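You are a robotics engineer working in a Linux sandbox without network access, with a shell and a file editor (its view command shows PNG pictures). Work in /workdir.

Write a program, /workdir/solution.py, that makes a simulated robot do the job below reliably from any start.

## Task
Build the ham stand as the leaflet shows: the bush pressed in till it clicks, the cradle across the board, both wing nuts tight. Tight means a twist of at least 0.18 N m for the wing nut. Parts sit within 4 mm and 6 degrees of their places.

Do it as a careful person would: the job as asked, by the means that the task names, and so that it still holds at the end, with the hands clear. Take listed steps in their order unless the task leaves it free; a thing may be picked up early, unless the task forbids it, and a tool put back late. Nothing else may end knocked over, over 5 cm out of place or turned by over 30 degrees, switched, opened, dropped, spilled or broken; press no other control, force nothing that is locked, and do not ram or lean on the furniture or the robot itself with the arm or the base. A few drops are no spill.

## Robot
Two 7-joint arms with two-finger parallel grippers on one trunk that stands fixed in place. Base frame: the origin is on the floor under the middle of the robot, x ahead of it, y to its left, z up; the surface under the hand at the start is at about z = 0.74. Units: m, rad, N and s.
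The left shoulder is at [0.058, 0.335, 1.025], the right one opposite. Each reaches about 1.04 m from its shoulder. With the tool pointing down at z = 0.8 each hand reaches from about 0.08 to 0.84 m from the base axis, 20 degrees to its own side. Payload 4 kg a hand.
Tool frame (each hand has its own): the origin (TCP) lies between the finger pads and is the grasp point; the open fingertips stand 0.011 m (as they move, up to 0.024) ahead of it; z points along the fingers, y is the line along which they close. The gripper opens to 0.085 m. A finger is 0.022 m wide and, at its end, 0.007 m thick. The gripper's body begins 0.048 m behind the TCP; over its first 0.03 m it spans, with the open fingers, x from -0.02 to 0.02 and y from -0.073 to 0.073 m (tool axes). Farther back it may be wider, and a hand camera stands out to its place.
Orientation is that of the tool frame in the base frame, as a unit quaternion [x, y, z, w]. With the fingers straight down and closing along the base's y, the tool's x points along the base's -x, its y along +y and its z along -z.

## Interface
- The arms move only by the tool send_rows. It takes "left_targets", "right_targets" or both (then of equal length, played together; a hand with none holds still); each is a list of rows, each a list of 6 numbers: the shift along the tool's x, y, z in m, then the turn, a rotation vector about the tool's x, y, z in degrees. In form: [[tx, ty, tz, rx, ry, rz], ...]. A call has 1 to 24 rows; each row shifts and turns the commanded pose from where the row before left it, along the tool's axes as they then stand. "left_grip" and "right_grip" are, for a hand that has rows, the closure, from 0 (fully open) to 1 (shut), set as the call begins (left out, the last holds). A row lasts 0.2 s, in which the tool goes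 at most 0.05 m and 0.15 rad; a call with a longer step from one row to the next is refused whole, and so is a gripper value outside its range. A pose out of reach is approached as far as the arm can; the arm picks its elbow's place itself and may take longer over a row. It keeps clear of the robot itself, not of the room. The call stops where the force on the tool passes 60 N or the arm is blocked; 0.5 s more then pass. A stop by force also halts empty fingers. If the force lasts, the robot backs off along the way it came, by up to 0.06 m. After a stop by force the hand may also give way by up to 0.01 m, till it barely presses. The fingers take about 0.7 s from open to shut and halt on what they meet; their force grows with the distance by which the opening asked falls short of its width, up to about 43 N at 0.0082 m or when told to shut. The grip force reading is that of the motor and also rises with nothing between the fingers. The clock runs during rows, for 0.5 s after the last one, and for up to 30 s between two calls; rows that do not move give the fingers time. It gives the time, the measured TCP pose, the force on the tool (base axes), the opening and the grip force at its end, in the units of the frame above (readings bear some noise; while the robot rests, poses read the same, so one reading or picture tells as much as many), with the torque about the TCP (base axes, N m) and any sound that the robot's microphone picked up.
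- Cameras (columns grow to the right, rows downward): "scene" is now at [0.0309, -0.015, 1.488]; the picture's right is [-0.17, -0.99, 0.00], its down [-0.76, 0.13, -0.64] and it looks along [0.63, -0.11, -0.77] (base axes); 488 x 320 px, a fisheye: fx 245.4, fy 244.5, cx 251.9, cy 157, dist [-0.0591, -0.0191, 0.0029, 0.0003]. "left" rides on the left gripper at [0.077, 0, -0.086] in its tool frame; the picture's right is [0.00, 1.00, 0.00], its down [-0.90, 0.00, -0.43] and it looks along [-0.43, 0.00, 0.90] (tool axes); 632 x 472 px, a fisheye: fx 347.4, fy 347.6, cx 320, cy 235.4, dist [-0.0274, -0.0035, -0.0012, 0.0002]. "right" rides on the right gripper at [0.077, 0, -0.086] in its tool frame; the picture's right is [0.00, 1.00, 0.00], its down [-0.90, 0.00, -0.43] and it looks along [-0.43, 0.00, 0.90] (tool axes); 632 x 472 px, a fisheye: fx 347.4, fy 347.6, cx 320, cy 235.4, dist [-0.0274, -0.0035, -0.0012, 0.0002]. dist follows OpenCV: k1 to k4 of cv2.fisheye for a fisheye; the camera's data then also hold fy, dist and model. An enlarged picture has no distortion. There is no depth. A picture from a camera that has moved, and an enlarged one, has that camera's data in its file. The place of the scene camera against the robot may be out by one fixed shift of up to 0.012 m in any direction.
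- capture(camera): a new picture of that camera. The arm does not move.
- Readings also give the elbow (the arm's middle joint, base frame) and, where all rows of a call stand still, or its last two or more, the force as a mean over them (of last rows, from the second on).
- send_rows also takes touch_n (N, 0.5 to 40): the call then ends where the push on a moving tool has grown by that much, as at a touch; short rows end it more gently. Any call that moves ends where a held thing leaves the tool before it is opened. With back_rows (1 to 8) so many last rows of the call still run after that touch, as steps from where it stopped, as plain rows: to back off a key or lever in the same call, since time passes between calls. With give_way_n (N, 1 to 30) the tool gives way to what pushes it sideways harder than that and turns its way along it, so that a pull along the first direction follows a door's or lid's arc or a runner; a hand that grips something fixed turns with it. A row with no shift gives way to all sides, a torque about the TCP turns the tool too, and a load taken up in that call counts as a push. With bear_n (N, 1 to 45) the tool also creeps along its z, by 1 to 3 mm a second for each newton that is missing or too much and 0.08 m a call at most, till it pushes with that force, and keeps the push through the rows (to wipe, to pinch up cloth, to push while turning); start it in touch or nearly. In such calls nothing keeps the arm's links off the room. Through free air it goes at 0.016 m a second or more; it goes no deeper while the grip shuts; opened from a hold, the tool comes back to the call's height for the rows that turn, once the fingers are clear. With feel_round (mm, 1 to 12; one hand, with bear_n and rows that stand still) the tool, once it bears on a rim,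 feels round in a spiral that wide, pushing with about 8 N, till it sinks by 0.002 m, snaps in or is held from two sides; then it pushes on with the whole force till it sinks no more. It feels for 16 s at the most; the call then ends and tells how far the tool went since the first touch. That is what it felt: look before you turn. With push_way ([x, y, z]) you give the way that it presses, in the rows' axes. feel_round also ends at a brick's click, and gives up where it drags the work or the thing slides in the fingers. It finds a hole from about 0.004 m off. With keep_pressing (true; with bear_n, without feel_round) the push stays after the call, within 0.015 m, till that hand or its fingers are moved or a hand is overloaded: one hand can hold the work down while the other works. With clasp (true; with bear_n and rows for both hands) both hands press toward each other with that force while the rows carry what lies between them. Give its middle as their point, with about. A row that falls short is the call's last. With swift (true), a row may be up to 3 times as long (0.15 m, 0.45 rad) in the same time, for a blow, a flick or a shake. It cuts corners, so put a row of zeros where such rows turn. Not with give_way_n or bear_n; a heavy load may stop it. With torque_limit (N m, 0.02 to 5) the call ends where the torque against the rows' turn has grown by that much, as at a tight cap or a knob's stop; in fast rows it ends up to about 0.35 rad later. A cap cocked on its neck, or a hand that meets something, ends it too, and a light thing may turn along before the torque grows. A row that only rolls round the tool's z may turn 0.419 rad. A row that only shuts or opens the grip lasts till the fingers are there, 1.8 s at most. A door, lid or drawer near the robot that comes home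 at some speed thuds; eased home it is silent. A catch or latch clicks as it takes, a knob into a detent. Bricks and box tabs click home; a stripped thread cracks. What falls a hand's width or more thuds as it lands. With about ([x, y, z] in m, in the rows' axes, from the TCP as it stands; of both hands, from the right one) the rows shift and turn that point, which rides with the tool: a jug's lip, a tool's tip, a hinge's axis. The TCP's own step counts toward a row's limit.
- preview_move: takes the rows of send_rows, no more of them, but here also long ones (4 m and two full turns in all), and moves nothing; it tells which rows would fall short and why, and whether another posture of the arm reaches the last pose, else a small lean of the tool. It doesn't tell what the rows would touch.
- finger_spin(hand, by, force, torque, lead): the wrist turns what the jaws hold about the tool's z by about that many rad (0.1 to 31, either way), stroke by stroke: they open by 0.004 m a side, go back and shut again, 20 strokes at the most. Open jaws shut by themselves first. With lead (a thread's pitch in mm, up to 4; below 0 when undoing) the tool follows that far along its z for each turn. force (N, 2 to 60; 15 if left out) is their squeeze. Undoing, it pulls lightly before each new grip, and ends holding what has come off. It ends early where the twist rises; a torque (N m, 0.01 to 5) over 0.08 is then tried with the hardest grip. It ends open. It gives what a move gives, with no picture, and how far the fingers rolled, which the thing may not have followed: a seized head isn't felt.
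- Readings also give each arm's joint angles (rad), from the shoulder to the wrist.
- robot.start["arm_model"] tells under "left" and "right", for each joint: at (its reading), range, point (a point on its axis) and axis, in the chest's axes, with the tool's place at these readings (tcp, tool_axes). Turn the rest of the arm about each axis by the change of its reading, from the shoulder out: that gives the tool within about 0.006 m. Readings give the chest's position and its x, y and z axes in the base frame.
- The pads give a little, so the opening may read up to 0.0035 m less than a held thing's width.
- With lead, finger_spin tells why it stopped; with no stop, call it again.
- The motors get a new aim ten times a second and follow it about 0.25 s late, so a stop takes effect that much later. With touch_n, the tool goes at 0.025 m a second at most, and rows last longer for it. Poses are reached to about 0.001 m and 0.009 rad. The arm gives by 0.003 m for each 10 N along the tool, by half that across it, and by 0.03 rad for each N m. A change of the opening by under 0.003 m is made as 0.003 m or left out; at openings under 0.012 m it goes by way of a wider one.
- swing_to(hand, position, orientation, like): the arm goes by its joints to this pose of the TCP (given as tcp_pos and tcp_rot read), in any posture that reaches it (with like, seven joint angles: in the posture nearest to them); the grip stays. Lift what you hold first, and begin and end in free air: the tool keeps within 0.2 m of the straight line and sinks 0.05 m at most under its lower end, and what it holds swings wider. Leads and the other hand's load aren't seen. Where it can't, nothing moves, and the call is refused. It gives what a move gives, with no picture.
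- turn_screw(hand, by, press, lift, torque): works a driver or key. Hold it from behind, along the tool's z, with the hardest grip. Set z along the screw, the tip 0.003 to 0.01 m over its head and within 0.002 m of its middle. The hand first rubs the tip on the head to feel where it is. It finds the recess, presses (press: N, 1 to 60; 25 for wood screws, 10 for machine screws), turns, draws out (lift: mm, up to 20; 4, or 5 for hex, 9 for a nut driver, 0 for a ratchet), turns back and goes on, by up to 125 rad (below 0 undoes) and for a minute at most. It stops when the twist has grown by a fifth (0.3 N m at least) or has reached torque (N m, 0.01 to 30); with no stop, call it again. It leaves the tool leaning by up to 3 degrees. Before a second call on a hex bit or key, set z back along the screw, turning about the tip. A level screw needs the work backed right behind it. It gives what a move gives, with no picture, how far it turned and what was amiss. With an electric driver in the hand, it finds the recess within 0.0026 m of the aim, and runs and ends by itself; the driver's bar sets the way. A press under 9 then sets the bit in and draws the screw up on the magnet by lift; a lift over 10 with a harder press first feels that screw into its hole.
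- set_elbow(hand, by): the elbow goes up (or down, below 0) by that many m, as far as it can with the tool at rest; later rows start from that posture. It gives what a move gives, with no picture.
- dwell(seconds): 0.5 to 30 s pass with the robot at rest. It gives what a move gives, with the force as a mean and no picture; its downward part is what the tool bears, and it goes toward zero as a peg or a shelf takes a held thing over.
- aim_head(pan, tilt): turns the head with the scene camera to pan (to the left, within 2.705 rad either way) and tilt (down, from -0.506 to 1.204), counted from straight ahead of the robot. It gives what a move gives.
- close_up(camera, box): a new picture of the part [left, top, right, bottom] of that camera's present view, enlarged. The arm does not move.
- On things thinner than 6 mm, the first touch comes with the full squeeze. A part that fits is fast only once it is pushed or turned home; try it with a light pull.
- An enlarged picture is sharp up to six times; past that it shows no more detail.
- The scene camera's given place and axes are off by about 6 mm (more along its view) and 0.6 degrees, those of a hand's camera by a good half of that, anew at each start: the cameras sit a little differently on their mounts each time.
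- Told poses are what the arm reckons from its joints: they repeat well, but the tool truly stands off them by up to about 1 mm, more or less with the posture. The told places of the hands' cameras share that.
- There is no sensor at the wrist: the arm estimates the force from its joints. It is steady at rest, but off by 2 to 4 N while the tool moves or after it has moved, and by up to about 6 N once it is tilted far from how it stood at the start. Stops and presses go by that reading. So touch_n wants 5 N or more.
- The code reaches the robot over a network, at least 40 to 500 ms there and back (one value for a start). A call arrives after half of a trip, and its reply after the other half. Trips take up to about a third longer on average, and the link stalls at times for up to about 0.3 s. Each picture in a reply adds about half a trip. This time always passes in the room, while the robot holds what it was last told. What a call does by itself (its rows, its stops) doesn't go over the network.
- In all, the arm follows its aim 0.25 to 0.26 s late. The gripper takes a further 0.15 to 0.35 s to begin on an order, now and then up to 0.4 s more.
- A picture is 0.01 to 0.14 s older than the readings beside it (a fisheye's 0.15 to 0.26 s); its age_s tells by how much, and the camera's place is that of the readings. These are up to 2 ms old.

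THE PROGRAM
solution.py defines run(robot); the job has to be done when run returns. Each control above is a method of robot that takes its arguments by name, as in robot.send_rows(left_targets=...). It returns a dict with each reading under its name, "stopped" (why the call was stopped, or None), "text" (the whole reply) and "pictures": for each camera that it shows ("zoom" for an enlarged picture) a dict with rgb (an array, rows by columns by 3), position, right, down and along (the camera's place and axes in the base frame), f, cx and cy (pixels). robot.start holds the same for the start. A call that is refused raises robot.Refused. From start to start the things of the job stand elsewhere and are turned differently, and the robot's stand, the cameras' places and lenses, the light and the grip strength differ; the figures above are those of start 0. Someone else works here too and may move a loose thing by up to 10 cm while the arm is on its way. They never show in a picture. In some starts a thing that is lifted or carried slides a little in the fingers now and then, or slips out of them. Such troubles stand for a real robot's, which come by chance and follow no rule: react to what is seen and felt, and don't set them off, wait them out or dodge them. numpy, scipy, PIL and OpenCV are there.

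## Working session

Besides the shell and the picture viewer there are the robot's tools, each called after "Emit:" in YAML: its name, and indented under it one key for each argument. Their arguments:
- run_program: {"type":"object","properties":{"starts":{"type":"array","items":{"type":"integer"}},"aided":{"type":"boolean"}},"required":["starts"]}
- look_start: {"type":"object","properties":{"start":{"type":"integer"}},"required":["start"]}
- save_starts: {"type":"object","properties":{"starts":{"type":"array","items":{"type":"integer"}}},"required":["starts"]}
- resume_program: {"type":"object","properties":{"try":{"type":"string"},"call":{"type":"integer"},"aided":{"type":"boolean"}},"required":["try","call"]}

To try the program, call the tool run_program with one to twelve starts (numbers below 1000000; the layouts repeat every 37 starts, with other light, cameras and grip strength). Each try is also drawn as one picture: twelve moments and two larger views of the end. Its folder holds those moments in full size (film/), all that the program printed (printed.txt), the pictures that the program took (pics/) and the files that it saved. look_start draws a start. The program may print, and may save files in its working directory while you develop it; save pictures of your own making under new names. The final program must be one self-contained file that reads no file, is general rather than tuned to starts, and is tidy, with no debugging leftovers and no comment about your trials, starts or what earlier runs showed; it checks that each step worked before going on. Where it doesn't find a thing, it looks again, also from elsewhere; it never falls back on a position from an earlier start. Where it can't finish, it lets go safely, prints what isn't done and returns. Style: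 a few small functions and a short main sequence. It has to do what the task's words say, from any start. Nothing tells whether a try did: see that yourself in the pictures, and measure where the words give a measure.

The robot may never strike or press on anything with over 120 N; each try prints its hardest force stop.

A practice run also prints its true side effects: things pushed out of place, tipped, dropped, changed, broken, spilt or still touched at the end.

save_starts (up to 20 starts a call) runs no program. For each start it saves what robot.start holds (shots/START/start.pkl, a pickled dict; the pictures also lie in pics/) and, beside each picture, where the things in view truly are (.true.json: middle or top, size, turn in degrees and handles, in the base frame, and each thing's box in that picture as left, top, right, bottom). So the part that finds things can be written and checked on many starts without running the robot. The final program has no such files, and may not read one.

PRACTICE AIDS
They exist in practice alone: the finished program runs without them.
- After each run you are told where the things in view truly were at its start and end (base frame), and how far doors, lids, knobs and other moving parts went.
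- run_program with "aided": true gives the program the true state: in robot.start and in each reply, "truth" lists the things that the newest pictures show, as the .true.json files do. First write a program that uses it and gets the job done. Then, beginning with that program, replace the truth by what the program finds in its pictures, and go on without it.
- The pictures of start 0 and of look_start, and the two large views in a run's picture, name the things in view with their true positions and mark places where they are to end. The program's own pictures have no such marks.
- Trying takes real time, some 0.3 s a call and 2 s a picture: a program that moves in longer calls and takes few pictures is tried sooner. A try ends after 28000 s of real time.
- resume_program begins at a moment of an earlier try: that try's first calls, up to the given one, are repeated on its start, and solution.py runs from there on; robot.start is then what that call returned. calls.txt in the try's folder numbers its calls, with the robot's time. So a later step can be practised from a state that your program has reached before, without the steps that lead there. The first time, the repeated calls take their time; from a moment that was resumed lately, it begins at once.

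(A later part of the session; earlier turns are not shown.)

```bash
cd /workdir; cat src/a_geom.py src/b_parts.py
```

```text
"""Builds the ham stand of the leaflet with two arms.

Every part is a small solid model. The hand cameras find a part by matching the model's edges,
once before it is taken and again in the fingers, and each fit is felt and then looked at.
Lengths are metres, except in the part drawings, which are millimetres.
"""
import heapq
from collections import namedtuple
from functools import cached_property, lru_cache
from itertools import product

import cv2
import numpy as np
from scipy import ndimage
from scipy.spatial.transform import Rotation

MM = 0.001
UP = np.array([0.0, 0.0, 1.0])
inv, norm = np.linalg.inv, np.linalg.norm


# ---------------------------------------------------------------- poses

def shift(x=0.0, y=0.0, z=0.0):
    T = np.eye(4)
    T[:3, 3] = x, y, z
    return T


def turn(axis, degrees):
    """A rotation about 'x', 'y', 'z' or a vector."""
    axis = np.eye(3)["xyz".index(axis)] if isinstance(axis, str) else axis / norm(axis)
    return twist(np.r_[0, 0, 0, axis * np.radians(degrees)])


def twist(six):
    T = shift(*six[:3])
    T[:3, :3] = cv2.Rodrigues(np.array(six[3:], float))[0]
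    return T


def untwist(T):
    return np.r_[T[:3, 3], Rotation.from_matrix(T[:3, :3]).as_rotvec()]


def carry(T, points):
    """Points moved by a pose, or by each of several poses."""
    return np.asarray(points) @ np.swapaxes(T[..., :3, :3], -1, -2) + (spot(T)[:, None] if T.ndim > 2 else spot(T))


def spot(T):
    return T[..., :3, 3]


def at(point, T):
    """The orientation of T at another point."""
    moved = T.copy()
    moved[:3, 3] = point
    return moved


def raised(T, height):
    return shift(z=height) @ T


def angle(a, b):
    return np.degrees(np.arccos(np.clip(a @ b / norm(a) / norm(b), -1, 1)))


def swivel(A, B):
    """The angle between two orientations, in degrees."""
    return np.degrees(np.arccos(np.clip((np.sum(A[:3, :3] * B[:3, :3]) - 1) / 2, -1, 1)))


def between(A, B, part):
    return at(spot(A) + part * (spot(B) - spot(A)), A @ twist(part * untwist(inv(A) @ B)))


def levelled(T, rest):
    """The orientation nearest to T's in which a thing lies the same way up as in a rest."""
    up = T[:3, :3] @ rest[2, :3]
    return at(spot(T), turn(np.cross(up, UP) + 1e-12, angle(up, UP)) @ T)


def thinned(rows, count):
    return rows[np.linspace(0, len(rows) - 1, count).astype(int)]


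def heading(vector):
    return np.degrees(np.arctan2(vector[1], vector[0]))


# ---------------------------------------------------------------- solids

class Prism:
    """A convex outline drawn out along an axis, added to a solid or cut from it."""

    def __init__(self, outline, low, high, axis="z", cut=False, taper=1.0):
        outline = np.array(outline, float)
        middle = outline.mean(0)
        order = {"z": [0, 1, 2], "x": [2, 0, 1], "y": [0, 2, 1]}[axis]
        ends = [(outline, low), (middle + (outline - middle) * taper, high)]
        self.rings = [np.c_[ring, np.full(len(ring), level)][:, order] * MM for ring, level in ends]
        a, b = self.rings
        along = np.eye(3)["xyz".index(axis)]
        normals = np.vstack([np.cross(np.roll(a, -1, 0) - a, b - a), along, along])
        anchors = np.vstack([a, a[0], b[0]])
        outward = np.sign(np.sum(normals * (anchors - np.vstack([a, b]).mean(0)), 1))
        self.normals = normals * (outward / norm(normals, axis=1))[:, None]
        self.offsets = np.sum(self.normals * anchors, 1)
        self.bounds = np.vstack([a, b]).min(0), np.vstack([a, b]).max(0)
        self.cut = cut

    def holds(self, points):
        near = np.all((points >= self.bounds[0]) & (points <= self.bounds[1]), 1)
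        near[near] = np.all(points[near] @ self.normals.T <= self.offsets, 1)
        return near

    def lines(self):
        """Each edge as its two ends and, where it only is a facet of a round face, that face's normal."""
        a, b = self.rings
        for i in range(len(a)):
            yield a[i - 1], a[i], np.zeros(3)
            yield b[i - 1], b[i], np.zeros(3)
            before, after = self.normals[(i - 1) % len(a)], self.normals[i]
            yield a[i], b[i], (before + after) / 2 if angle(before, after) < 20 else np.zeros(3)


def box(x, y, low, high, middle=(0, 0), corner=0, **more):
    arc = np.radians(np.linspace(0, 90, 7) if corner else [45])
    outline = [(middle[0] + sx * (x / 2 - corner) + corner * np.cos(a + k * np.pi / 2),
                middle[1] + sy * (y / 2 - corner) + corner * np.sin(a + k * np.pi / 2))
               for k, (sx, sy) in enumerate([(1, 1), (-1, 1), (-1, -1), (1, -1)]) for a in arc]
    return Prism(outline, low, high, **more)


def rod(diameter, low, high, middle=(0, 0), **more):
    a = np.radians(np.arange(0, 360, 12))
    return Prism(np.c_[np.cos(a), np.sin(a)] * diameter / 2 + middle, low, high, **more)


def bore(diameter, mouth, low, high):
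    """A hole with both mouths chamfered."""
    depth = (mouth - diameter) / 2
    return [rod(diameter, low - 1, high + 1, cut=True),
            rod(mouth, high + 0.01, high - depth, cut=True, taper=diameter / mouth),
            rod(mouth, low - 0.01, low + depth, cut=True, taper=diameter / mouth)]


def mirrored(outline):
    return [outline, [(-a, b) for a, b in outline]]


class Solid:
    """Prisms joined and cut in their order, with points strewn along the edges that result.

    The edges of a rounded solid only show where they are its outline.
    """

    def __init__(self, prisms, spacing, rounded=False):
        self.prisms, self.rounded = prisms, rounded
        rows = []
        for prism in prisms:
            for a, b, normal in prism.lines():
                count = max(1, round(norm(b - a) / (spacing * MM)))
                rows += [(a + (b - a) * (i + 0.5) / count, (b - a) / norm(b - a), normal) for i in range(count)]
        points, tangents, normals = (np.array(column) for column in zip(*rows))
        u = np.cross(tangents, [0.31, 0.53, 0.79])
        u /= norm(u, axis=1)[:, None]
        ring = np.radians(np.arange(2, 360, 5))[:, None, None]
        around = points + 0.1 * MM * (np.cos(ring) * u + np.sin(ring) * np.cross(tangents, u))
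        filled = self.holds(around).sum(0)
        on_skin = (filled > 4) & (filled < 68)
        keep = on_skin & (normals.any(1) | (np.abs(filled - 36) > 7))
        self.points, self.tangents, self.normals = points[keep], tangents[keep], normals[keep]
        self.low, self.high = self.points.min(0), self.points.max(0)
        self.middle, self.size = (self.low + self.high) / 2, norm(self.high - self.low)

    def holds(self, points):
        flat = points.reshape(-1, 3)
        inside = np.zeros(len(flat), bool)
        for prism in self.prisms:
            inside[prism.holds(flat)] = not prism.cut
        return inside.reshape(points.shape[:-1])

    @cached_property
    def skin(self):
        return self.strewn(max(1.5 * MM, self.size / 200))

    def strewn(self, step):
        """Points all over the surface, at most a step apart."""
        ticks = [np.linspace(a + 1e-5, b - 1e-5, int((b - a) / step) + 2) for a, b in zip(self.low, self.high)]
        grid = np.stack(np.meshgrid(*ticks, indexing="ij"), -1)
        inside = self.holds(grid)
        return np.vstack([grid[inside & ~ndimage.binary_erosion(inside)], self.points])

    def hides(self, points, eye):
        """Which points the solid hides from the eye, all in its own frame."""
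        way = (eye - points) / norm(eye - points, axis=1)[:, None]
        with np.errstate(divide="ignore", invalid="ignore"):
            ends = np.sort([(self.low - points) / way, (self.high - points) / way], 0)
        first, last = np.maximum(ends[0].max(1), 0), np.minimum(ends[1].min(1), norm(eye - points, axis=1))
        hidden = first < last
        steps = first[hidden] + 0.5 * MM + np.linspace(0, 1, 40)[:, None] ** 1.5 * (last - first)[hidden]
        hidden[hidden] = self.holds(points[hidden] + steps[..., None] * way[hidden]).any(0)
        return hidden

    def seen_from(self, eye):
        """The points and tangents of the edges and outlines that show from the eye, in its own frame."""
        way = (eye - self.points) / norm(eye - self.points, axis=1)[:, None]
        across = norm(np.cross(way, self.tangents), axis=1)
        keep = (np.abs(np.sum(way * self.normals, 1)) <= 0.105 * across) & (across > 0.3)
        if self.rounded:
            keep &= self.normals.any(1) | ~self.holds(self.points - 0.5 * MM * way)
        keep[keep] = ~self.hides(self.points[keep] + 0.15 * MM * self.normals[keep], eye)
        return self.points[keep], self.tangents[keep]


# ---------------------------------------------------------------- the gripper's shape

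def fingertip(width):
    """How far the fingertips stand ahead of the TCP at an opening."""
    return -0.033 + np.sqrt(0.057 ** 2 - (width / 2 - 0.006) ** 2)


@lru_cache(None)
def fingers(opening):
    """The fingers' outer bounds, in the tool frame, at an opening in millimetres."""
    tip, inner = fingertip(opening * MM) / MM, opening / 2
    pads = [box(22, thick, low, high, (0, side * (inner + thick / 2)))
            for thick, low, high in ((7, tip - 10, tip), (15, tip - 38, tip - 10)) for side in (1, -1)]
    link = [(inner, tip - 38), (inner + 22, tip - 38), (inner + 36, -60), (0.3 * inner + 4, -60)]
    return Solid(pads + [Prism(outline, -19, 19, "x") for outline in mirrored(link)], 4)


def pad_sides(opening):
    """The narrow sides of the two pads that face the hand's camera."""
    tip, inner = fingertip(opening * MM) / MM, opening / 2 + 1.64 - 0.0057 * opening
    return Solid([box(0.4, 4.94, tip - 38.7, tip - 5.25, (10.8, side * (inner + 2.47))) for side in (1, -1)], 1)


PALM = Solid([box(40, 146, -78, -56)], 30)
BODY = Solid([box(40, 146, -78, -48), rod(76, -140, -78), rod(94, -360, -140), box(55, 30, -120, -80, (67.5, 0)),
              box(50, 100, -175, -145, (55, 0))], 12)
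BODY_SKIN = BODY.points[~BODY.normals.any(1) | (np.arange(len(BODY.points)) % 5 == 0)]


# ---------------------------------------------------------------- the parts

FIRM = [(0, 8), (0, 14)]
FINE = [(side, bite) for side in (-6, 0, 6) for bite in (2.5, 4.5, 7, 11)]
STANDING, UPSIDE_DOWN = np.eye(4), turn("x", 180)
ON_SIDE, ON_BACK, ON_FRONT = turn("x", 90), turn("y", -90), turn("y", 90)
Pinch = namedtuple("Pinch", "point line width dislike least_bite", defaults=[0])


class Kind:
    """A sort of thing: its shape, the turns that leave it the same, the ways it can lie and be pinched.

    A pinch is a point, the line along which the jaws close, the width there and how little it is liked.
    A hold is where that point comes on the pads: how far to the side and how far behind the tips (the bite).
    The depth is how far the part slides to reach its seat, and the lean how far the hand may well tilt for that.
    """

    def __init__(self, name, tint, prisms, spacing, fold=2, flips=False, rests=(STANDING,), pinches=(), holds=FINE,
                 depth=0, rise=20, lean=30, rounded=False, threaded=False):
        self.name, self.tint, self.solid, self.lean = name, tint, Solid(prisms, spacing, rounded), lean
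        self.holds, self.depth, self.rise, self.fold, self.flips = holds, depth * MM, (depth + rise) * MM, fold, flips
        self.pinches = [Pinch(*pinch) for pinch in pinches]
        flip = shift(*self.solid.middle) @ UPSIDE_DOWN @ shift(*-self.solid.middle)
        self.twins = np.array([turn("z", 360 * k / fold) @ side for k in range(fold)
                               for side in [STANDING, flip][:1 + flips]])
        self.rests = [self.laid(rest) for rest in rests]
        self.seatings = np.array([turn("z", yaw) for yaw in range(0, 360, 30)]) if threaded else self.twins

    def laid(self, rest):
        """The pose in which the part lies that way round with its middle over the origin."""
        x, y, _ = carry(rest, self.solid.middle)
        return shift(-x, -y, -carry(rest, self.solid.points)[:, 2].min()) @ rest

    def lays(self, step):
        """For each rest, every way to lie in it over the origin, turned in steps of so many degrees."""
        spans = [360 / self.fold if abs(rest[2, 2]) > 0.9 else 180 if self.flips else 360 for rest in self.rests]
        return [np.array([turn("z", yaw) @ rest for yaw in np.arange(0, span, step)])
                for rest, span in zip(self.rests, spans)]

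    def levelled(self, T):
        """The poses nearest to T in which the part lies in each of its rests, its middle kept; the nearest first."""
        poses = [levelled(T @ shift(*self.solid.middle), rest @ twin) @ shift(*-self.solid.middle)
                 for rest, twin in product(self.rests, self.twins)]
        return sorted(poses, key=lambda pose: swivel(pose, T))

    def lookalikes(self, T):
        """The pose and those, rocked, turned over or end for end, in which the part could lie there as well."""
        poses = [T]
        for flip in (STANDING, turn("x", 180), turn("y", 180), turn("z", 180)):
            turned = T @ shift(*self.solid.middle) @ flip @ shift(*-self.solid.middle)
            for other in self.levelled(turned):
                if swivel(other, turned) < 40 and all(self.skew(other, pose) > 12 for pose in poses):
                    poses.append(other)
        return poses

    def top(self, T):
        """Some points on the faces that lie uppermost in a pose."""
        points = carry(T, thinned(self.solid.skin[:-len(self.solid.points)], 300))
        return thinned(points[~self.solid.holds(carry(inv(T), points + 2 * MM * UP))
                              & (points[:, 2] > points[:, 2].min() + MM)], 24)

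    def skew(self, A, B):
        """The angle between two poses of the part, as far as it shows."""
        return angle(A[:3, 2], B[:3, 2]) if self.fold > 2 and not self.flips else min(swivel(A @ S, B) for S in self.twins)

    @cached_property
    def grips(self):
        """The ways to hold the part: tool poses in its frame, the widths held and how little each is liked."""
        found, points = [], self.solid.strewn(4 * MM)
        for point, line, width, dislike, least in self.pinches:
            line = np.array(line) / norm(line)
            square = Rotation.align_vectors([line], [[0, 1, 0]])[0].as_rotvec()
            for roll, flip, (side, bite) in product(range(0, 360, 15), (0, 180), self.holds):
                G = shift(*np.array(point) * MM) @ twist(np.r_[0, 0, 0, square]) @ turn("y", roll) @ turn("z", flip)
                G = G @ shift(side * MM, 0, bite * MM - fingertip(width * MM))
                if bite >= least and pinchable(carry(inv(G), points), width):
                    found.append((G, width, dislike + abs(side) / 12 + 3 / bite))
        return [np.array(column) for column in zip(*found)]


def opening_for(width):
    return min(width + 9, 85)


def pinchable(points, width):
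    """Whether both pads meet some points, given in the tool frame, at a width at which nothing else does."""
    aside, behind = 11 - np.abs(points[:, 0]) / MM, (fingertip(width * MM) - points[:, 2]) / MM
    held = points[(aside > 0) & (behind > 4) & (aside + behind > 7), 1] / MM
    return min(held.max(initial=0), -held.min(initial=0)) > width / 2 - 1.2 and not any(
        shape.holds(points).any() for shape in (fingers(width + 1), fingers(opening_for(width)), BODY))


X, Y, Z = np.eye(3)
WOOD, CLAY, BRASS = (0, 0.45, -0.45, 0.1), (0.3, 1, -0.6, 0.1), (-0.05, 0.5, -3, -0.5)
STEEL, PAPER, GREEN = (-0.08, 0.08, -0.12, 0.15), (-0.1, 0.2, -0.3, 0.15), (-0.7, -0.05, -0.5, 0.1)
WING = [(6, 1.8), (14.8, 5.3), (18.8, 11.8), (17.9, 19.6), (12.2, 19.5), (6, 10)]
CRADLE_ARM = [(0, 39.3), (51.9, 74.5), (53.6, 72), (0, 35.6)]

BOARD = Kind("board", WOOD,
             [box(150, 380, -27, 0), box(60, 90, -5, 0.01, (0, 10), cut=True), rod(17.4, -19, 0.01, (0, -125), cut=True),
              *(box(17.3, 37.3, -17.3, 0.01, (x, 135), cut=True) for x in (-42, 42))], 3, fold=1)
TRAY = Kind("tray", GREEN,
            [box(329.5, 224.5, 0, 12, corner=16), box(323, 218, 12.01, 4.2, corner=13, cut=True, taper=0.98)], 6)
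LEAFLET = Kind("leaflet", PAPER, [Prism([(-96, 0), (-92, 0), (42, 265), (38, 265)], -210, 210, "y")], 8, fold=1)
HOLDER = Kind("holder", WOOD, [rod(26, 0, 18), rod(11.6, 2, 18.01, cut=True)], 2, fold=12)
DISH = Kind("dish", CLAY,
            [box(55.6, 85.4, 0.3, 19.6, corner=7.7), box(49.9, 79.6, 5, 19.61, corner=6, cut=True)], 2,
            rounded=True, depth=5,
            pinches=[((0, 0, 16), X, 56, 0), ((0, 20, 16), X, 56, 1), ((0, 41.3, 16), Y, 3, 3)])
BUSH = Kind("bush", BRASS,
            [rod(16, 0, 14), rod(30, 14, 23), *bore(10.6, 12.85, 0, 23)], 2,
            fold=12, rests=(STANDING, UPSIDE_DOWN, ON_SIDE), depth=14,
            pinches=[((0, 0, 19.5), X, 30, 0), ((0, 0, 5), X, 16, 1)])
CRADLE = Kind("cradle", STEEL,
              [rod(10, 0, 16), rod(22, 16, 38), *(Prism(arm, -10.9, 10.9, "y") for arm in mirrored(CRADLE_ARM))], 2,
              rests=(STANDING, ON_SIDE, turn("y", 56)), depth=16,
              pinches=[((0, 0, 34.5), Y, 22, 0), ((0, 0, 25), X, 22, 1), ((38, 0, 63.2), (-35, 0, 52), 3, 3)])
UPRIGHT = Kind("upright", WOOD,
               [box(16, 36, 0, 16), box(16, 56, 16, 156), rod(6, 156, 230.8, (-3, 0)),
                rod(6, 230.8, 232, (-3, 0), taper=0.6), box(6.02, 13.5, 96, 156.01, (5, 0), cut=True)], 3,
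               fold=1, rests=(STANDING, ON_BACK, ON_FRONT), holds=FIRM, depth=16, lean=60,
               pinches=[((x, 0, z), Y, 56, abs(z - 90) / 40) for x in (0, 4, -4) for z in (70, 100, 130)]
               + [((0, y, z), X, 16, abs(z - 90) / 40) for y in (-12, 12) for z in (80, 110, 140)])
BRACE = Kind("brace", WOOD,
             [box(78.8, 11.5, 0.25, 57.75)], 2,
             rounded=True, flips=True, rests=(STANDING, ON_SIDE), depth=60, rise=88, lean=22,
             pinches=[((0, 0, 50), Y, 12, 0), ((0, 0, 40), X, 79, 1), ((0, 0, 29), Z, 58, 1)])
SADDLE = Kind("saddle", WOOD,
              [box(120, 50, 0, 26), Prism([(-27.52, 26.01), (0, 10), (27.52, 26.01)], -25.01, 25.01, "y", cut=True),
               *(rod(7.4, -0.01, 26.01, (x, 0), cut=True) for x in (-45, 45))], 2,
              depth=76, pinches=[((0, 0, 9), Y, 50, 0), ((20, 0, 17), Y, 50, 1)])
SLEEVE = Kind("sleeve", STEEL,
              [rod(15, 0, 30), *bore(6.9, 8.6, 0, 30)], 1.5,
              fold=12, flips=True, rests=(STANDING, ON_SIDE), depth=50,
              pinches=[((0, 0, 22), X, 15, 0), ((0, 0, 15), X, 15, 0.5), ((4.5, 0, 15), Z, 30, 2)])
BAR = Kind("bar", STEEL,
           [box(120, 22, 0, 8), *(rod(7.8, -0.01, 8.01, (x, 0), cut=True) for x in (-45, 45))], 2,
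           flips=True, depth=20, pinches=[((x, 0, 4), Y, 22, x / 8) for x in (0, 28, 52)])
NUT = Kind("wing nut", BRASS,
           [rod(15, 0, 11), *(Prism(wing, -1.9, 1.9, "y") for wing in mirrored(WING)), *bore(6.6, 8.4, 0, 11)], 1,
           threaded=True, rests=[STANDING] + [ON_SIDE @ turn("z", roll) for roll in (17, 0, -17)],
           holds=list(product((-7, 0, 7), (2.5, 5, 8.2))), depth=6.2, rise=26, lean=60,
           pinches=[((0, 0, 8), Y, 15, 0), ((0, 0, 9), Z, 19, 2), ((0, 4.5, 5.5), Z, 11, 2)]
           + [((0, 0, 12), (1, y, 0), 37, 1, 5) for y in (0.3, 0, -0.3)])
BATTENS = {BRACE: Kind("battens", WOOD, [box(72, 6, 0, 8, (0, y)) for y in (-17, 17)], 3),
           BAR: Kind("battens", WOOD, [box(6, 30, 0, 8, (x, 0)) for x in (-24, 24)], 3)}
```

```bash
cd /workdir; cat src/c_fit.py src/d_arm.py
```

```text
# ---------------------------------------------------------------- pictures

def sectors(directions):
    """Which of eight ways each line runs."""
    return np.round(np.arctan2(directions[:, 1], directions[:, 0]) * 8 / np.pi).astype(int) % 8


def edge_layers(dx, dy):
    """Where a picture with these gradients has a crisp edge (0 to 1), for each of the eight ways."""
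    xx, xy, yy = (np.einsum("ijk,ijk->ij", a, b) for a, b in ((dx, dx), (dx, dy), (dy, dy)))
    ways = np.arange(8, dtype=np.float32) * np.pi / 8
    along = [np.sqrt(np.abs(xx * c * c + xy * (2 * c * s) + yy * s * s)) for c, s in zip(np.cos(ways), np.sin(ways))]
    slopes = [np.maximum(along[k - 4] - along[k], 0) for k in range(8)]
    crisp = [np.maximum(slope - 0.7 * cv2.blur(slope, (7, 7)), 0) for slope in slopes]
    return [cv2.dilate(slope / (slope + 0.2), np.ones((3, 3), np.uint8)) for slope in crisp]


def hidden(points, eye, shapes):
    """Which points are hidden from the eye by some solids at their poses."""
    gone = np.zeros(len(points), bool)
    for solid, T in shapes:
        gone[~gone] = solid.hides(carry(inv(T), points[~gone]), carry(inv(T), eye))
    return gone


class View:
    """An enlarged picture, with the pose of its camera and the solids that may stand in the way."""

    def __init__(self, picture, pose, blockers=()):
        self.rgb, self.f = picture["rgb"], picture["f"]
        self.centre = np.array([picture["cx"], picture["cy"]])
        self.pose, self.blockers = pose, list(blockers)
        self.tone = cv2.GaussianBlur(np.sqrt(self.rgb.astype(np.float32) + 8), (0, 0), 1.0)

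    @lru_cache(12)
    def layers(self, shrink):
        """The edges of each direction in a shrunken copy."""
        dy, dx = np.gradient(cv2.resize(self.tone, None, fx=shrink, fy=shrink, interpolation=cv2.INTER_AREA), axis=(0, 1))
        return np.array([cv2.blur(layer, (3, 3)) for layer in edge_layers(dx, dy)])

    def pixels(self, points):
        local = carry(inv(self.pose), points)
        return self.f * local[..., :2] / np.maximum(local[..., 2:], 0.01) + self.centre

    def shows(self, pixels, margin=3):
        return np.all((pixels > margin) & (pixels < np.array(self.rgb.shape[1::-1]) - 1 - margin), -1)

    def sample(self, image, pixels):
        pixels = pixels.astype(np.float32)
        return cv2.remap(image, pixels[..., 0], pixels[..., 1], cv2.INTER_LINEAR, borderMode=cv2.BORDER_REPLICATE)

    def tint(self, kind, T):
        """How well the top of a thing at a pose shows in its own tint (0 to 1)."""
        points = kind.top(T)
        shown = self.shows(self.pixels(points)) & ~hidden(points, spot(self.pose), self.blockers)
        return np.mean(shown * tinted(self.sample(self.tone, self.pixels(points)[None]), kind.tint))

    def cover(self, shapes):
        """The part of the picture that some solids take up (0 or 1)."""
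        mask = np.zeros(self.rgb.shape[:2], np.float32)
        for solid, T in shapes:
            pixels = self.pixels(carry(T, solid.skin))
            mask[tuple(pixels[self.shows(pixels)].astype(int).T[::-1])] = 1
        return cv2.morphologyEx(mask, cv2.MORPH_CLOSE, np.ones((5, 5), np.uint8))

    def scale(self, point):
        """Pixels to the metre at a point."""
        return self.f / max(carry(inv(self.pose), point)[2], 0.01)


class Edges:
    """The edges of a solid that a view should show, and the picture's contrast across each."""

    def __init__(self, view, solid, T):
        eye = spot(view.pose)
        points, tangents = solid.seen_from(carry(inv(T), eye))
        keep = view.shows(view.pixels(carry(T, points)))
        self.framed = keep.sum()
        others = [(shape, place) for shape, place in view.blockers
                  if shape is not solid or norm(spot(place) - spot(T)) > solid.size / 4]
        keep[keep] = ~hidden(carry(T, points[keep]), eye, others)
        self.view, self.points = view, points[keep]
        self.scale = view.scale(carry(T, self.points.mean(0) if keep.any() else solid.middle))
        self.origin = view.pixels(carry(T, self.points))
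        along = view.pixels(carry(T, self.points + tangents[keep] * MM)) - self.origin
        along /= norm(along, axis=1)[:, None] + 1e-9
        self.across = np.c_[-along[:, 1], along[:, 0]]
        span = min(int(1.5 * MM * self.scale), 50) + 6
        self.steps = np.arange(-span, span + 1.0)
        self.contrast = self.profile(along) if len(self.points) else np.zeros((0, len(self.steps)))

    def profile(self, along):
        grid = self.origin[:, None] + self.across[:, None] * self.steps[:, None]
        tone = sum(self.view.sample(self.view.tone, grid + k * along[:, None]) for k in (-2, 0, 2)) / 3
        slope = norm(np.gradient(tone, axis=1), axis=2)
        crisp = np.maximum(slope - cv2.blur(slope, (11, 1)), 0)
        return crisp / (crisp + 0.25)

    def scores(self, poses, cell):
        """Roughly how well the picture has the edges where each of many poses puts them."""
        if not len(self.points):
            return np.zeros(len(poses))
        shrink = min(1, 2 ** (np.round(-2 * np.log2(cell * self.scale)) / 2))
        layers = self.view.layers(shrink)
        points, across = thinned(self.points, 100), thinned(self.across, 100)
        pixels = self.view.pixels(carry(poses.astype(np.float32), points.astype(np.float32)))
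        column, row = np.clip((pixels + 0.5) * shrink, 0, np.array(layers.shape[:0:-1]) - 1).astype(int).T
        return layers[sectors(across[:, ::-1] * [1, -1])[:, None], row, column].mean(0)

    def offsets(self, T):
        return np.sum((self.view.pixels(carry(T, self.points)) - self.origin) * self.across, 1)

    def pulls(self, T, width):
        """How far each edge wants to go (m), how surely, and how a shift and turn of T would move it."""
        gaps = self.steps - self.offsets(T)[:, None]
        weight = self.contrast ** 3 * np.exp(-0.5 * (gaps / max(width * self.scale, 1.3)) ** 2)
        total = weight.sum(1) + 1e-9
        world = carry(T, self.points)
        local = carry(inv(self.view.pose), world)
        slope = np.c_[self.across, -np.sum(self.across * local[:, :2], 1) / local[:, 2]] / local[:, 2:]
        slope = slope @ self.view.pose[:3, :3].T * self.view.f / self.scale
        return ((weight * gaps).sum(1) / total / self.scale, total / (total + 0.1),
                np.c_[slope, np.cross(world - spot(T), slope)])

    def found(self, T, width=0.3 * MM):
        """For each edge, how clearly the picture has it where T puts it (0 to 1)."""
        near = np.abs(self.steps - self.offsets(T)[:, None]) <= max(width * self.scale, 1.0)
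        return np.minimum((self.contrast * near).max(1, initial=0) * 2, 1)


def freedom(mm, degrees, axes=np.eye(4), pivot=np.zeros(3)):
    """The stiffness that ties a fit to its first guess: its play along some axes, and about them at a pivot."""
    play = np.r_[np.broadcast_to(mm, 3) * MM, np.radians(np.broadcast_to(degrees, 3))]
    lever = np.eye(6)
    lever[:3, 3:] = np.cross(pivot, np.eye(3))
    lever = np.kron(np.eye(2), axes[:3, :3].T) @ lever
    return lever.T @ np.diag(play ** -2.0) @ lever


Fit = namedtuple("Fit", "pose match evidence")


def nudged(T, six):
    return at(spot(T) + six[:3], twist(six) @ T)


def sweep(edges, guess, tie, seed):
    """The likeliest pose within the play of a tie, found by trying many, ever closer round the best."""
    spread, dice, best = np.linalg.cholesky(inv(tie)), np.random.default_rng(seed), np.zeros((1, 6))
    for scatter, cell, count in ((1, 0.8 * MM, 2500), (0.3, 0.45 * MM, 1200), (0.12, 0.25 * MM, 600)):
        tries = best[dice.integers(len(best), size=count)] + scatter * dice.standard_normal((count, 6))
        moves = tries @ spread.T
        poses = np.tile(guess, (count, 1, 1))
        poses[:, :3, :3] = Rotation.from_rotvec(moves[:, 3:]).as_matrix() @ guess[:3, :3]
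        poses[:, :3, 3] += moves[:, :3]
        scores = np.mean([e.scores(poses, cell) for e in edges], 0) - 0.002 * np.sum(tries ** 2, 1)
        best = tries[np.argsort(-scores)[:25]]
    return poses[scores.argmax()]


def refine(edges, T, guess, tie):
    for width in np.geomspace(0.6 * MM, 0.15 * MM, 8):
        stiffness, force = tie.copy(), -tie @ np.r_[spot(T) - spot(guess), untwist(T @ inv(guess))[3:]]
        for e in edges:
            gap, sure, lever = e.pulls(T, width)
            weight = sure * 12 / max(len(gap), 40) / max(width / 2, 0.15 * MM, 0.5 / e.scale) ** 2
            stiffness += lever.T @ (lever * weight[:, None])
            force += lever.T @ (weight * gap)
        T = nudged(T, np.linalg.solve(stiffness, force))
    found = np.concatenate([e.found(T) for e in edges])
    return Fit(T, found.sum() / max(len(found), 25, 0.25 * sum(e.framed for e in edges)), np.sum(found - 0.4))


def fit(views, solid, guess, tie, tries=3):
    """Slides a solid (or one for each view) till its edges lie on the pictures'.

    Gives its pose, the share of its edges that are found, and how much speaks for it in all.
    """
    def edges(T):
        return [Edges(view, shape, T) for view, shape in zip(views, solid if isinstance(solid, list) else [solid] * 2)]

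    first = edges(guess)
    starts = [sweep(first, guess, tie, seed) for seed in range(tries)]
    return max((refine(edges(T), T, guess, tie) for T in starts), key=lambda found: found.evidence)


def best_fit(views, solid, guesses, tie):
    return max((fit(views, solid, guess, tie) for guess in guesses), key=lambda found: found.evidence)


def weakest(views, solid, T):
    """The share of a solid's edges that is found in the direction in which the pictures have the fewest."""
    edges = [Edges(view, solid, T) for view in views]
    shares = [np.linalg.solve(e.across.T @ e.across + np.eye(2), e.across.T * e.found(T) @ e.across) for e in edges]
    return np.average(np.linalg.eigvals(shares).real.min(1), weights=[len(e.points) + 1 for e in edges])


# ---------------------------------------------------------------- searching a picture

class Chart:
    """A view seen from straight above, as level slices that tell where it has edges of each direction, or a tint."""

    def __init__(self, view, centre, half, cell):
        self.view, self.centre, self.cell, self.count = view, centre, cell, int(half / cell)
        ticks = np.arange(-self.count, self.count + 1) * cell
        self.grid = centre + np.stack(np.meshgrid(ticks, ticks, 0, indexing="ij"), -1)[:, :, 0]
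        self.tone = cv2.GaussianBlur(view.tone, (0, 0), max(0.5 * cell * view.scale(centre), 0.5))

    @lru_cache(20)
    def slice(self, level):
        """The tones at a level, and the edges of each direction."""
        pixels = self.view.pixels(self.grid + level * 2 * self.cell * UP)
        tone, shown = self.view.sample(self.tone, pixels), self.view.shows(pixels)[..., None]
        return tone, edge_layers(*(slope * shown for slope in np.gradient(tone, axis=(0, 1))))

    def marks(self, kind, T):
        """The row, column, level and layer of 90 edges of a thing (layers 0 to 7) and 24 spots on its top (layer 8)."""
        eye = spot(self.view.pose) - self.centre
        points, tangents = (thinned(column, 90) for column in kind.solid.seen_from(carry(inv(T), eye)))
        points, tangents = carry(T, points), tangents @ T[:3, :3].T
        tangents -= (points - eye) * tangents[:, 2:] / (points - eye)[:, 2:]
        cells = np.round(np.vstack([points, kind.top(T)]) / self.cell / [1, 1, 2]).astype(int)
        return np.c_[cells, np.r_[sectors(tangents), [8] * 24]]

    def scores(self, kind, poses, margin):
        """How well a kind's edges and tint match for each shift of each pose over the chart, short of a margin."""
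        size = 2 * (self.count - margin) + 1
        marks = np.array([self.marks(kind, T) for T in poses]) + [margin, margin, 0, 0]
        sums = np.zeros((len(poses), 2, size, size), np.float32)
        for level in np.unique(marks[..., 2]):
            tone, edges = self.slice(level)
            layers = [*edges, tinted(tone, kind.tint)]
            for n, m in np.argwhere(marks[..., 2] == level):
                i, j, _, layer = marks[n, m]
                sums[n, layer // 8] += layers[layer][i:i + size, j:j + size]
        return (edges / 90 * (0.5 + tints / 48) for edges, tints in sums)

    def search(self, kind, poses, count, cover):
        """The likeliest places on the chart, off a cover, for a thing in any of some poses over the origin."""
        margin = int(norm(carry(poses, kind.solid.points)[..., :2], axis=2).max() / self.cell) + 2
        peaks, chosen, places = [], [], self.grid[margin:-margin, margin:-margin]
        free = 1 - 0.7 * self.view.sample(cover, self.view.pixels(places + carry(poses[0], kind.solid.middle)))
        for T, scores in zip(poses, self.scores(kind, poses, margin)):
            scores *= free
            tops = np.argwhere(scores == cv2.dilate(scores, np.ones((13, 13), np.uint8)))
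            for i, j in tops[np.argsort(-scores[tuple(tops.T)])[:count]]:
                peaks.append((scores[i, j], shift(*places[i, j]) @ T))
        for _, T in sorted(peaks, key=lambda peak: -peak[0]):
            middle = carry(T, kind.solid.middle)
            if len(chosen) < count and all(norm(middle - carry(C, kind.solid.middle)) > 6 * self.cell or kind.skew(T, C) > 25
                                           for C in chosen):
                chosen.append(T)
        return chosen


def tinted(tone, tint):
    """How well tones keep to a tint (0 to 1): to bounds on the logarithms of red and of blue over green."""
    hue = 2 * np.log(tone[..., ::2] / tone[..., 1:2])
    return np.clip(1 + np.minimum(hue - np.float32(tint[::2]), np.float32(tint[1::2]) - hue).min(-1) / 0.08, 0, 1)


def spy(chart, kind, lays, count, play, known=()):
    """The best sightings of a kind on a chart, off some known solids, as their worth (0 to 1) and pose, the best first."""
    view, sightings = chart.view, []
    for guess in [guess for poses in lays for guess in chart.search(kind, poses, count, view.cover(known))]:
        T, match, _ = fit([view], kind.solid, guess, freedom(play, (1, 1, 3), pivot=guess[:3, :3] @ kind.solid.middle), 1)
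        sightings.append((match * (0.5 + 0.5 * view.tint(kind, T)), T))
    return sorted(sightings, key=lambda sighting: -sighting[0])


# ---------------------------------------------------------------- arms

def euler_zyz(R):
    tilt = np.arccos(np.clip(R[..., 2, 2], -1, 1))
    return np.stack([np.arctan2(R[..., 1, 2], R[..., 0, 2]), tilt, np.arctan2(R[..., 2, 1], -R[..., 2, 0])], -1)


def wrapped(radians):
    return (radians + np.pi) % (2 * np.pi) - np.pi


class Arm:
    """The kinematics of one arm: where joint angles put the tool, and which angles suit a tool pose."""

    SWIVELS = np.radians([-50, -25, 0, 25, 50])

    def __init__(self, model, chest):
        self.rest, self.limits = np.array(model["at"]), np.array(model["range"])
        self.points, self.axes = carry(chest, model["point"]), np.array(model["axis"]) @ chest[:3, :3].T
        self.axes /= norm(self.axes, axis=1)[:, None]
        self.tool = shift(*model["tcp"])
        self.tool[:3, :3] = np.array(model["tool_axes"]).T
        self.tool = chest @ self.tool
        self.shoulder = np.r_[self.points[0, :2], self.points[1, 2]]
        ends = np.array([self.points[1], self.points[3], self.points[5], spot(self.tool)])
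        links = np.vstack([UP, np.diff(ends, axis=0)])
        self.lengths = norm(links[1:], axis=1)
        self.signs = np.ones(7)
        self.signs[::2] = np.sign(np.sum(links * self.axes[::2], 1))
        self.roll = turn("z", -heading(self.tool_pose(np.zeros((1, 7)))[0, :3, 0]))[:3, :3]

    def tool_pose(self, angles):
        R, p = np.eye(3), np.zeros(3)
        for point, axis, change in zip(self.points, self.axes, (angles - self.rest).T):
            step = Rotation.from_rotvec(change[:, None] * axis).as_matrix()
            R, p = R @ step, p + np.einsum("...ij,...j->...i", R, point - step @ point)
        T = np.tile(np.eye(4), (len(angles), 1, 1))
        T[:, :3, :3], T[:, :3, 3] = R, p
        return T @ self.tool

    def postures(self, poses):
        """For tool poses (n): joint angles (n, k, 7) with the elbow up, and how awkward each is (inf: impossible).

        It is awkward for a joint to be near its stop, and for the wrist to be near where the other arm waits.
        """
        upper, fore, hand = self.lengths
        way = poses[:, :3, 3] - hand * poses[:, :3, 2] - self.shoulder
        apart = norm(way[:, :2] - [0.34, -2.25 * self.shoulder[1]], axis=1)[:, None]
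        span = norm(way, axis=1)[:, None]
        way = (way / span)[:, None]
        bend = np.arccos(np.clip((span ** 2 - upper ** 2 - fore ** 2) / (2 * upper * fore), -1, 1))
        lift = np.arctan2(fore * np.sin(bend), upper + fore * np.cos(bend))[..., None]
        level = np.cross(UP, way)
        level /= norm(level, axis=-1, keepdims=True)
        hinge = np.cos(self.SWIVELS)[:, None] * level + np.sin(self.SWIVELS)[:, None] * np.cross(way, level)
        frames = []
        for tip in (lift, lift - bend[..., None]):
            z = np.cos(tip) * way + np.sin(tip) * np.cross(way, hinge)
            frames.append(np.stack([np.cross(hinge, z), hinge, z], -1))
        wrist = euler_zyz(np.swapaxes(frames[1], -1, -2) @ poses[:, None, :3, :3] @ self.roll)
        trunk = np.concatenate([euler_zyz(frames[0]), np.broadcast_to(bend[..., None], wrist[..., :1].shape)], -1)
        flipped = wrist * [1, -1, 1] + [np.pi, 0, np.pi]
        angles = wrapped(np.concatenate([np.concatenate([trunk, w], -1) for w in (wrist, flipped)], 1)) * self.signs
        room = np.minimum(angles - self.limits[:, 0], self.limits[:, 1] - angles)
        tight = np.maximum(0, 1 - room / [0.5, 0.5, 0.5, 0.9, 1.2, 0.45, 0.6])
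        cost = (3 * tight ** 2).sum(-1) + 0.4 * np.tile(self.SWIVELS, 2) ** 2
        cost += np.maximum(0, 1 - np.abs(angles[..., 5]) / 0.35) + np.maximum(0, 0.36 - apart) * 20
        return angles, np.where(np.all(room > [0.2, 0.1, 0.2, 0.3, 0.3, 0.1, 0.2], -1) & (apart > 0.25), cost, np.inf)

    def posture(self, poses, near):
        """The joint angles for the first of some poses that are most like given ones, and how awkward they get."""
        angles, cost = self.postures(np.array(poses))
        cost = cost.max(0)
        best = np.argmin(np.minimum(cost, 9) + 5 * np.abs(angles[0] - near).sum(1))
        return angles[0, best], cost[best]

    def choices(self, poses, near):
        """For each way round of the wrist that suits all of some poses: angles for the first and their awkwardness."""
        angles, cost = self.postures(np.array(poses))
        cost = cost.max(0)
        order = cost + 0.2 * np.abs(angles[0] - near).sum(1)
        bests = [half[order[half].argmin()] for half in np.arange(len(cost)).reshape(2, -1)]
        return [(angles[0, k], cost[k]) for k in sorted(bests, key=order.__getitem__) if np.isfinite(cost[k])]
```

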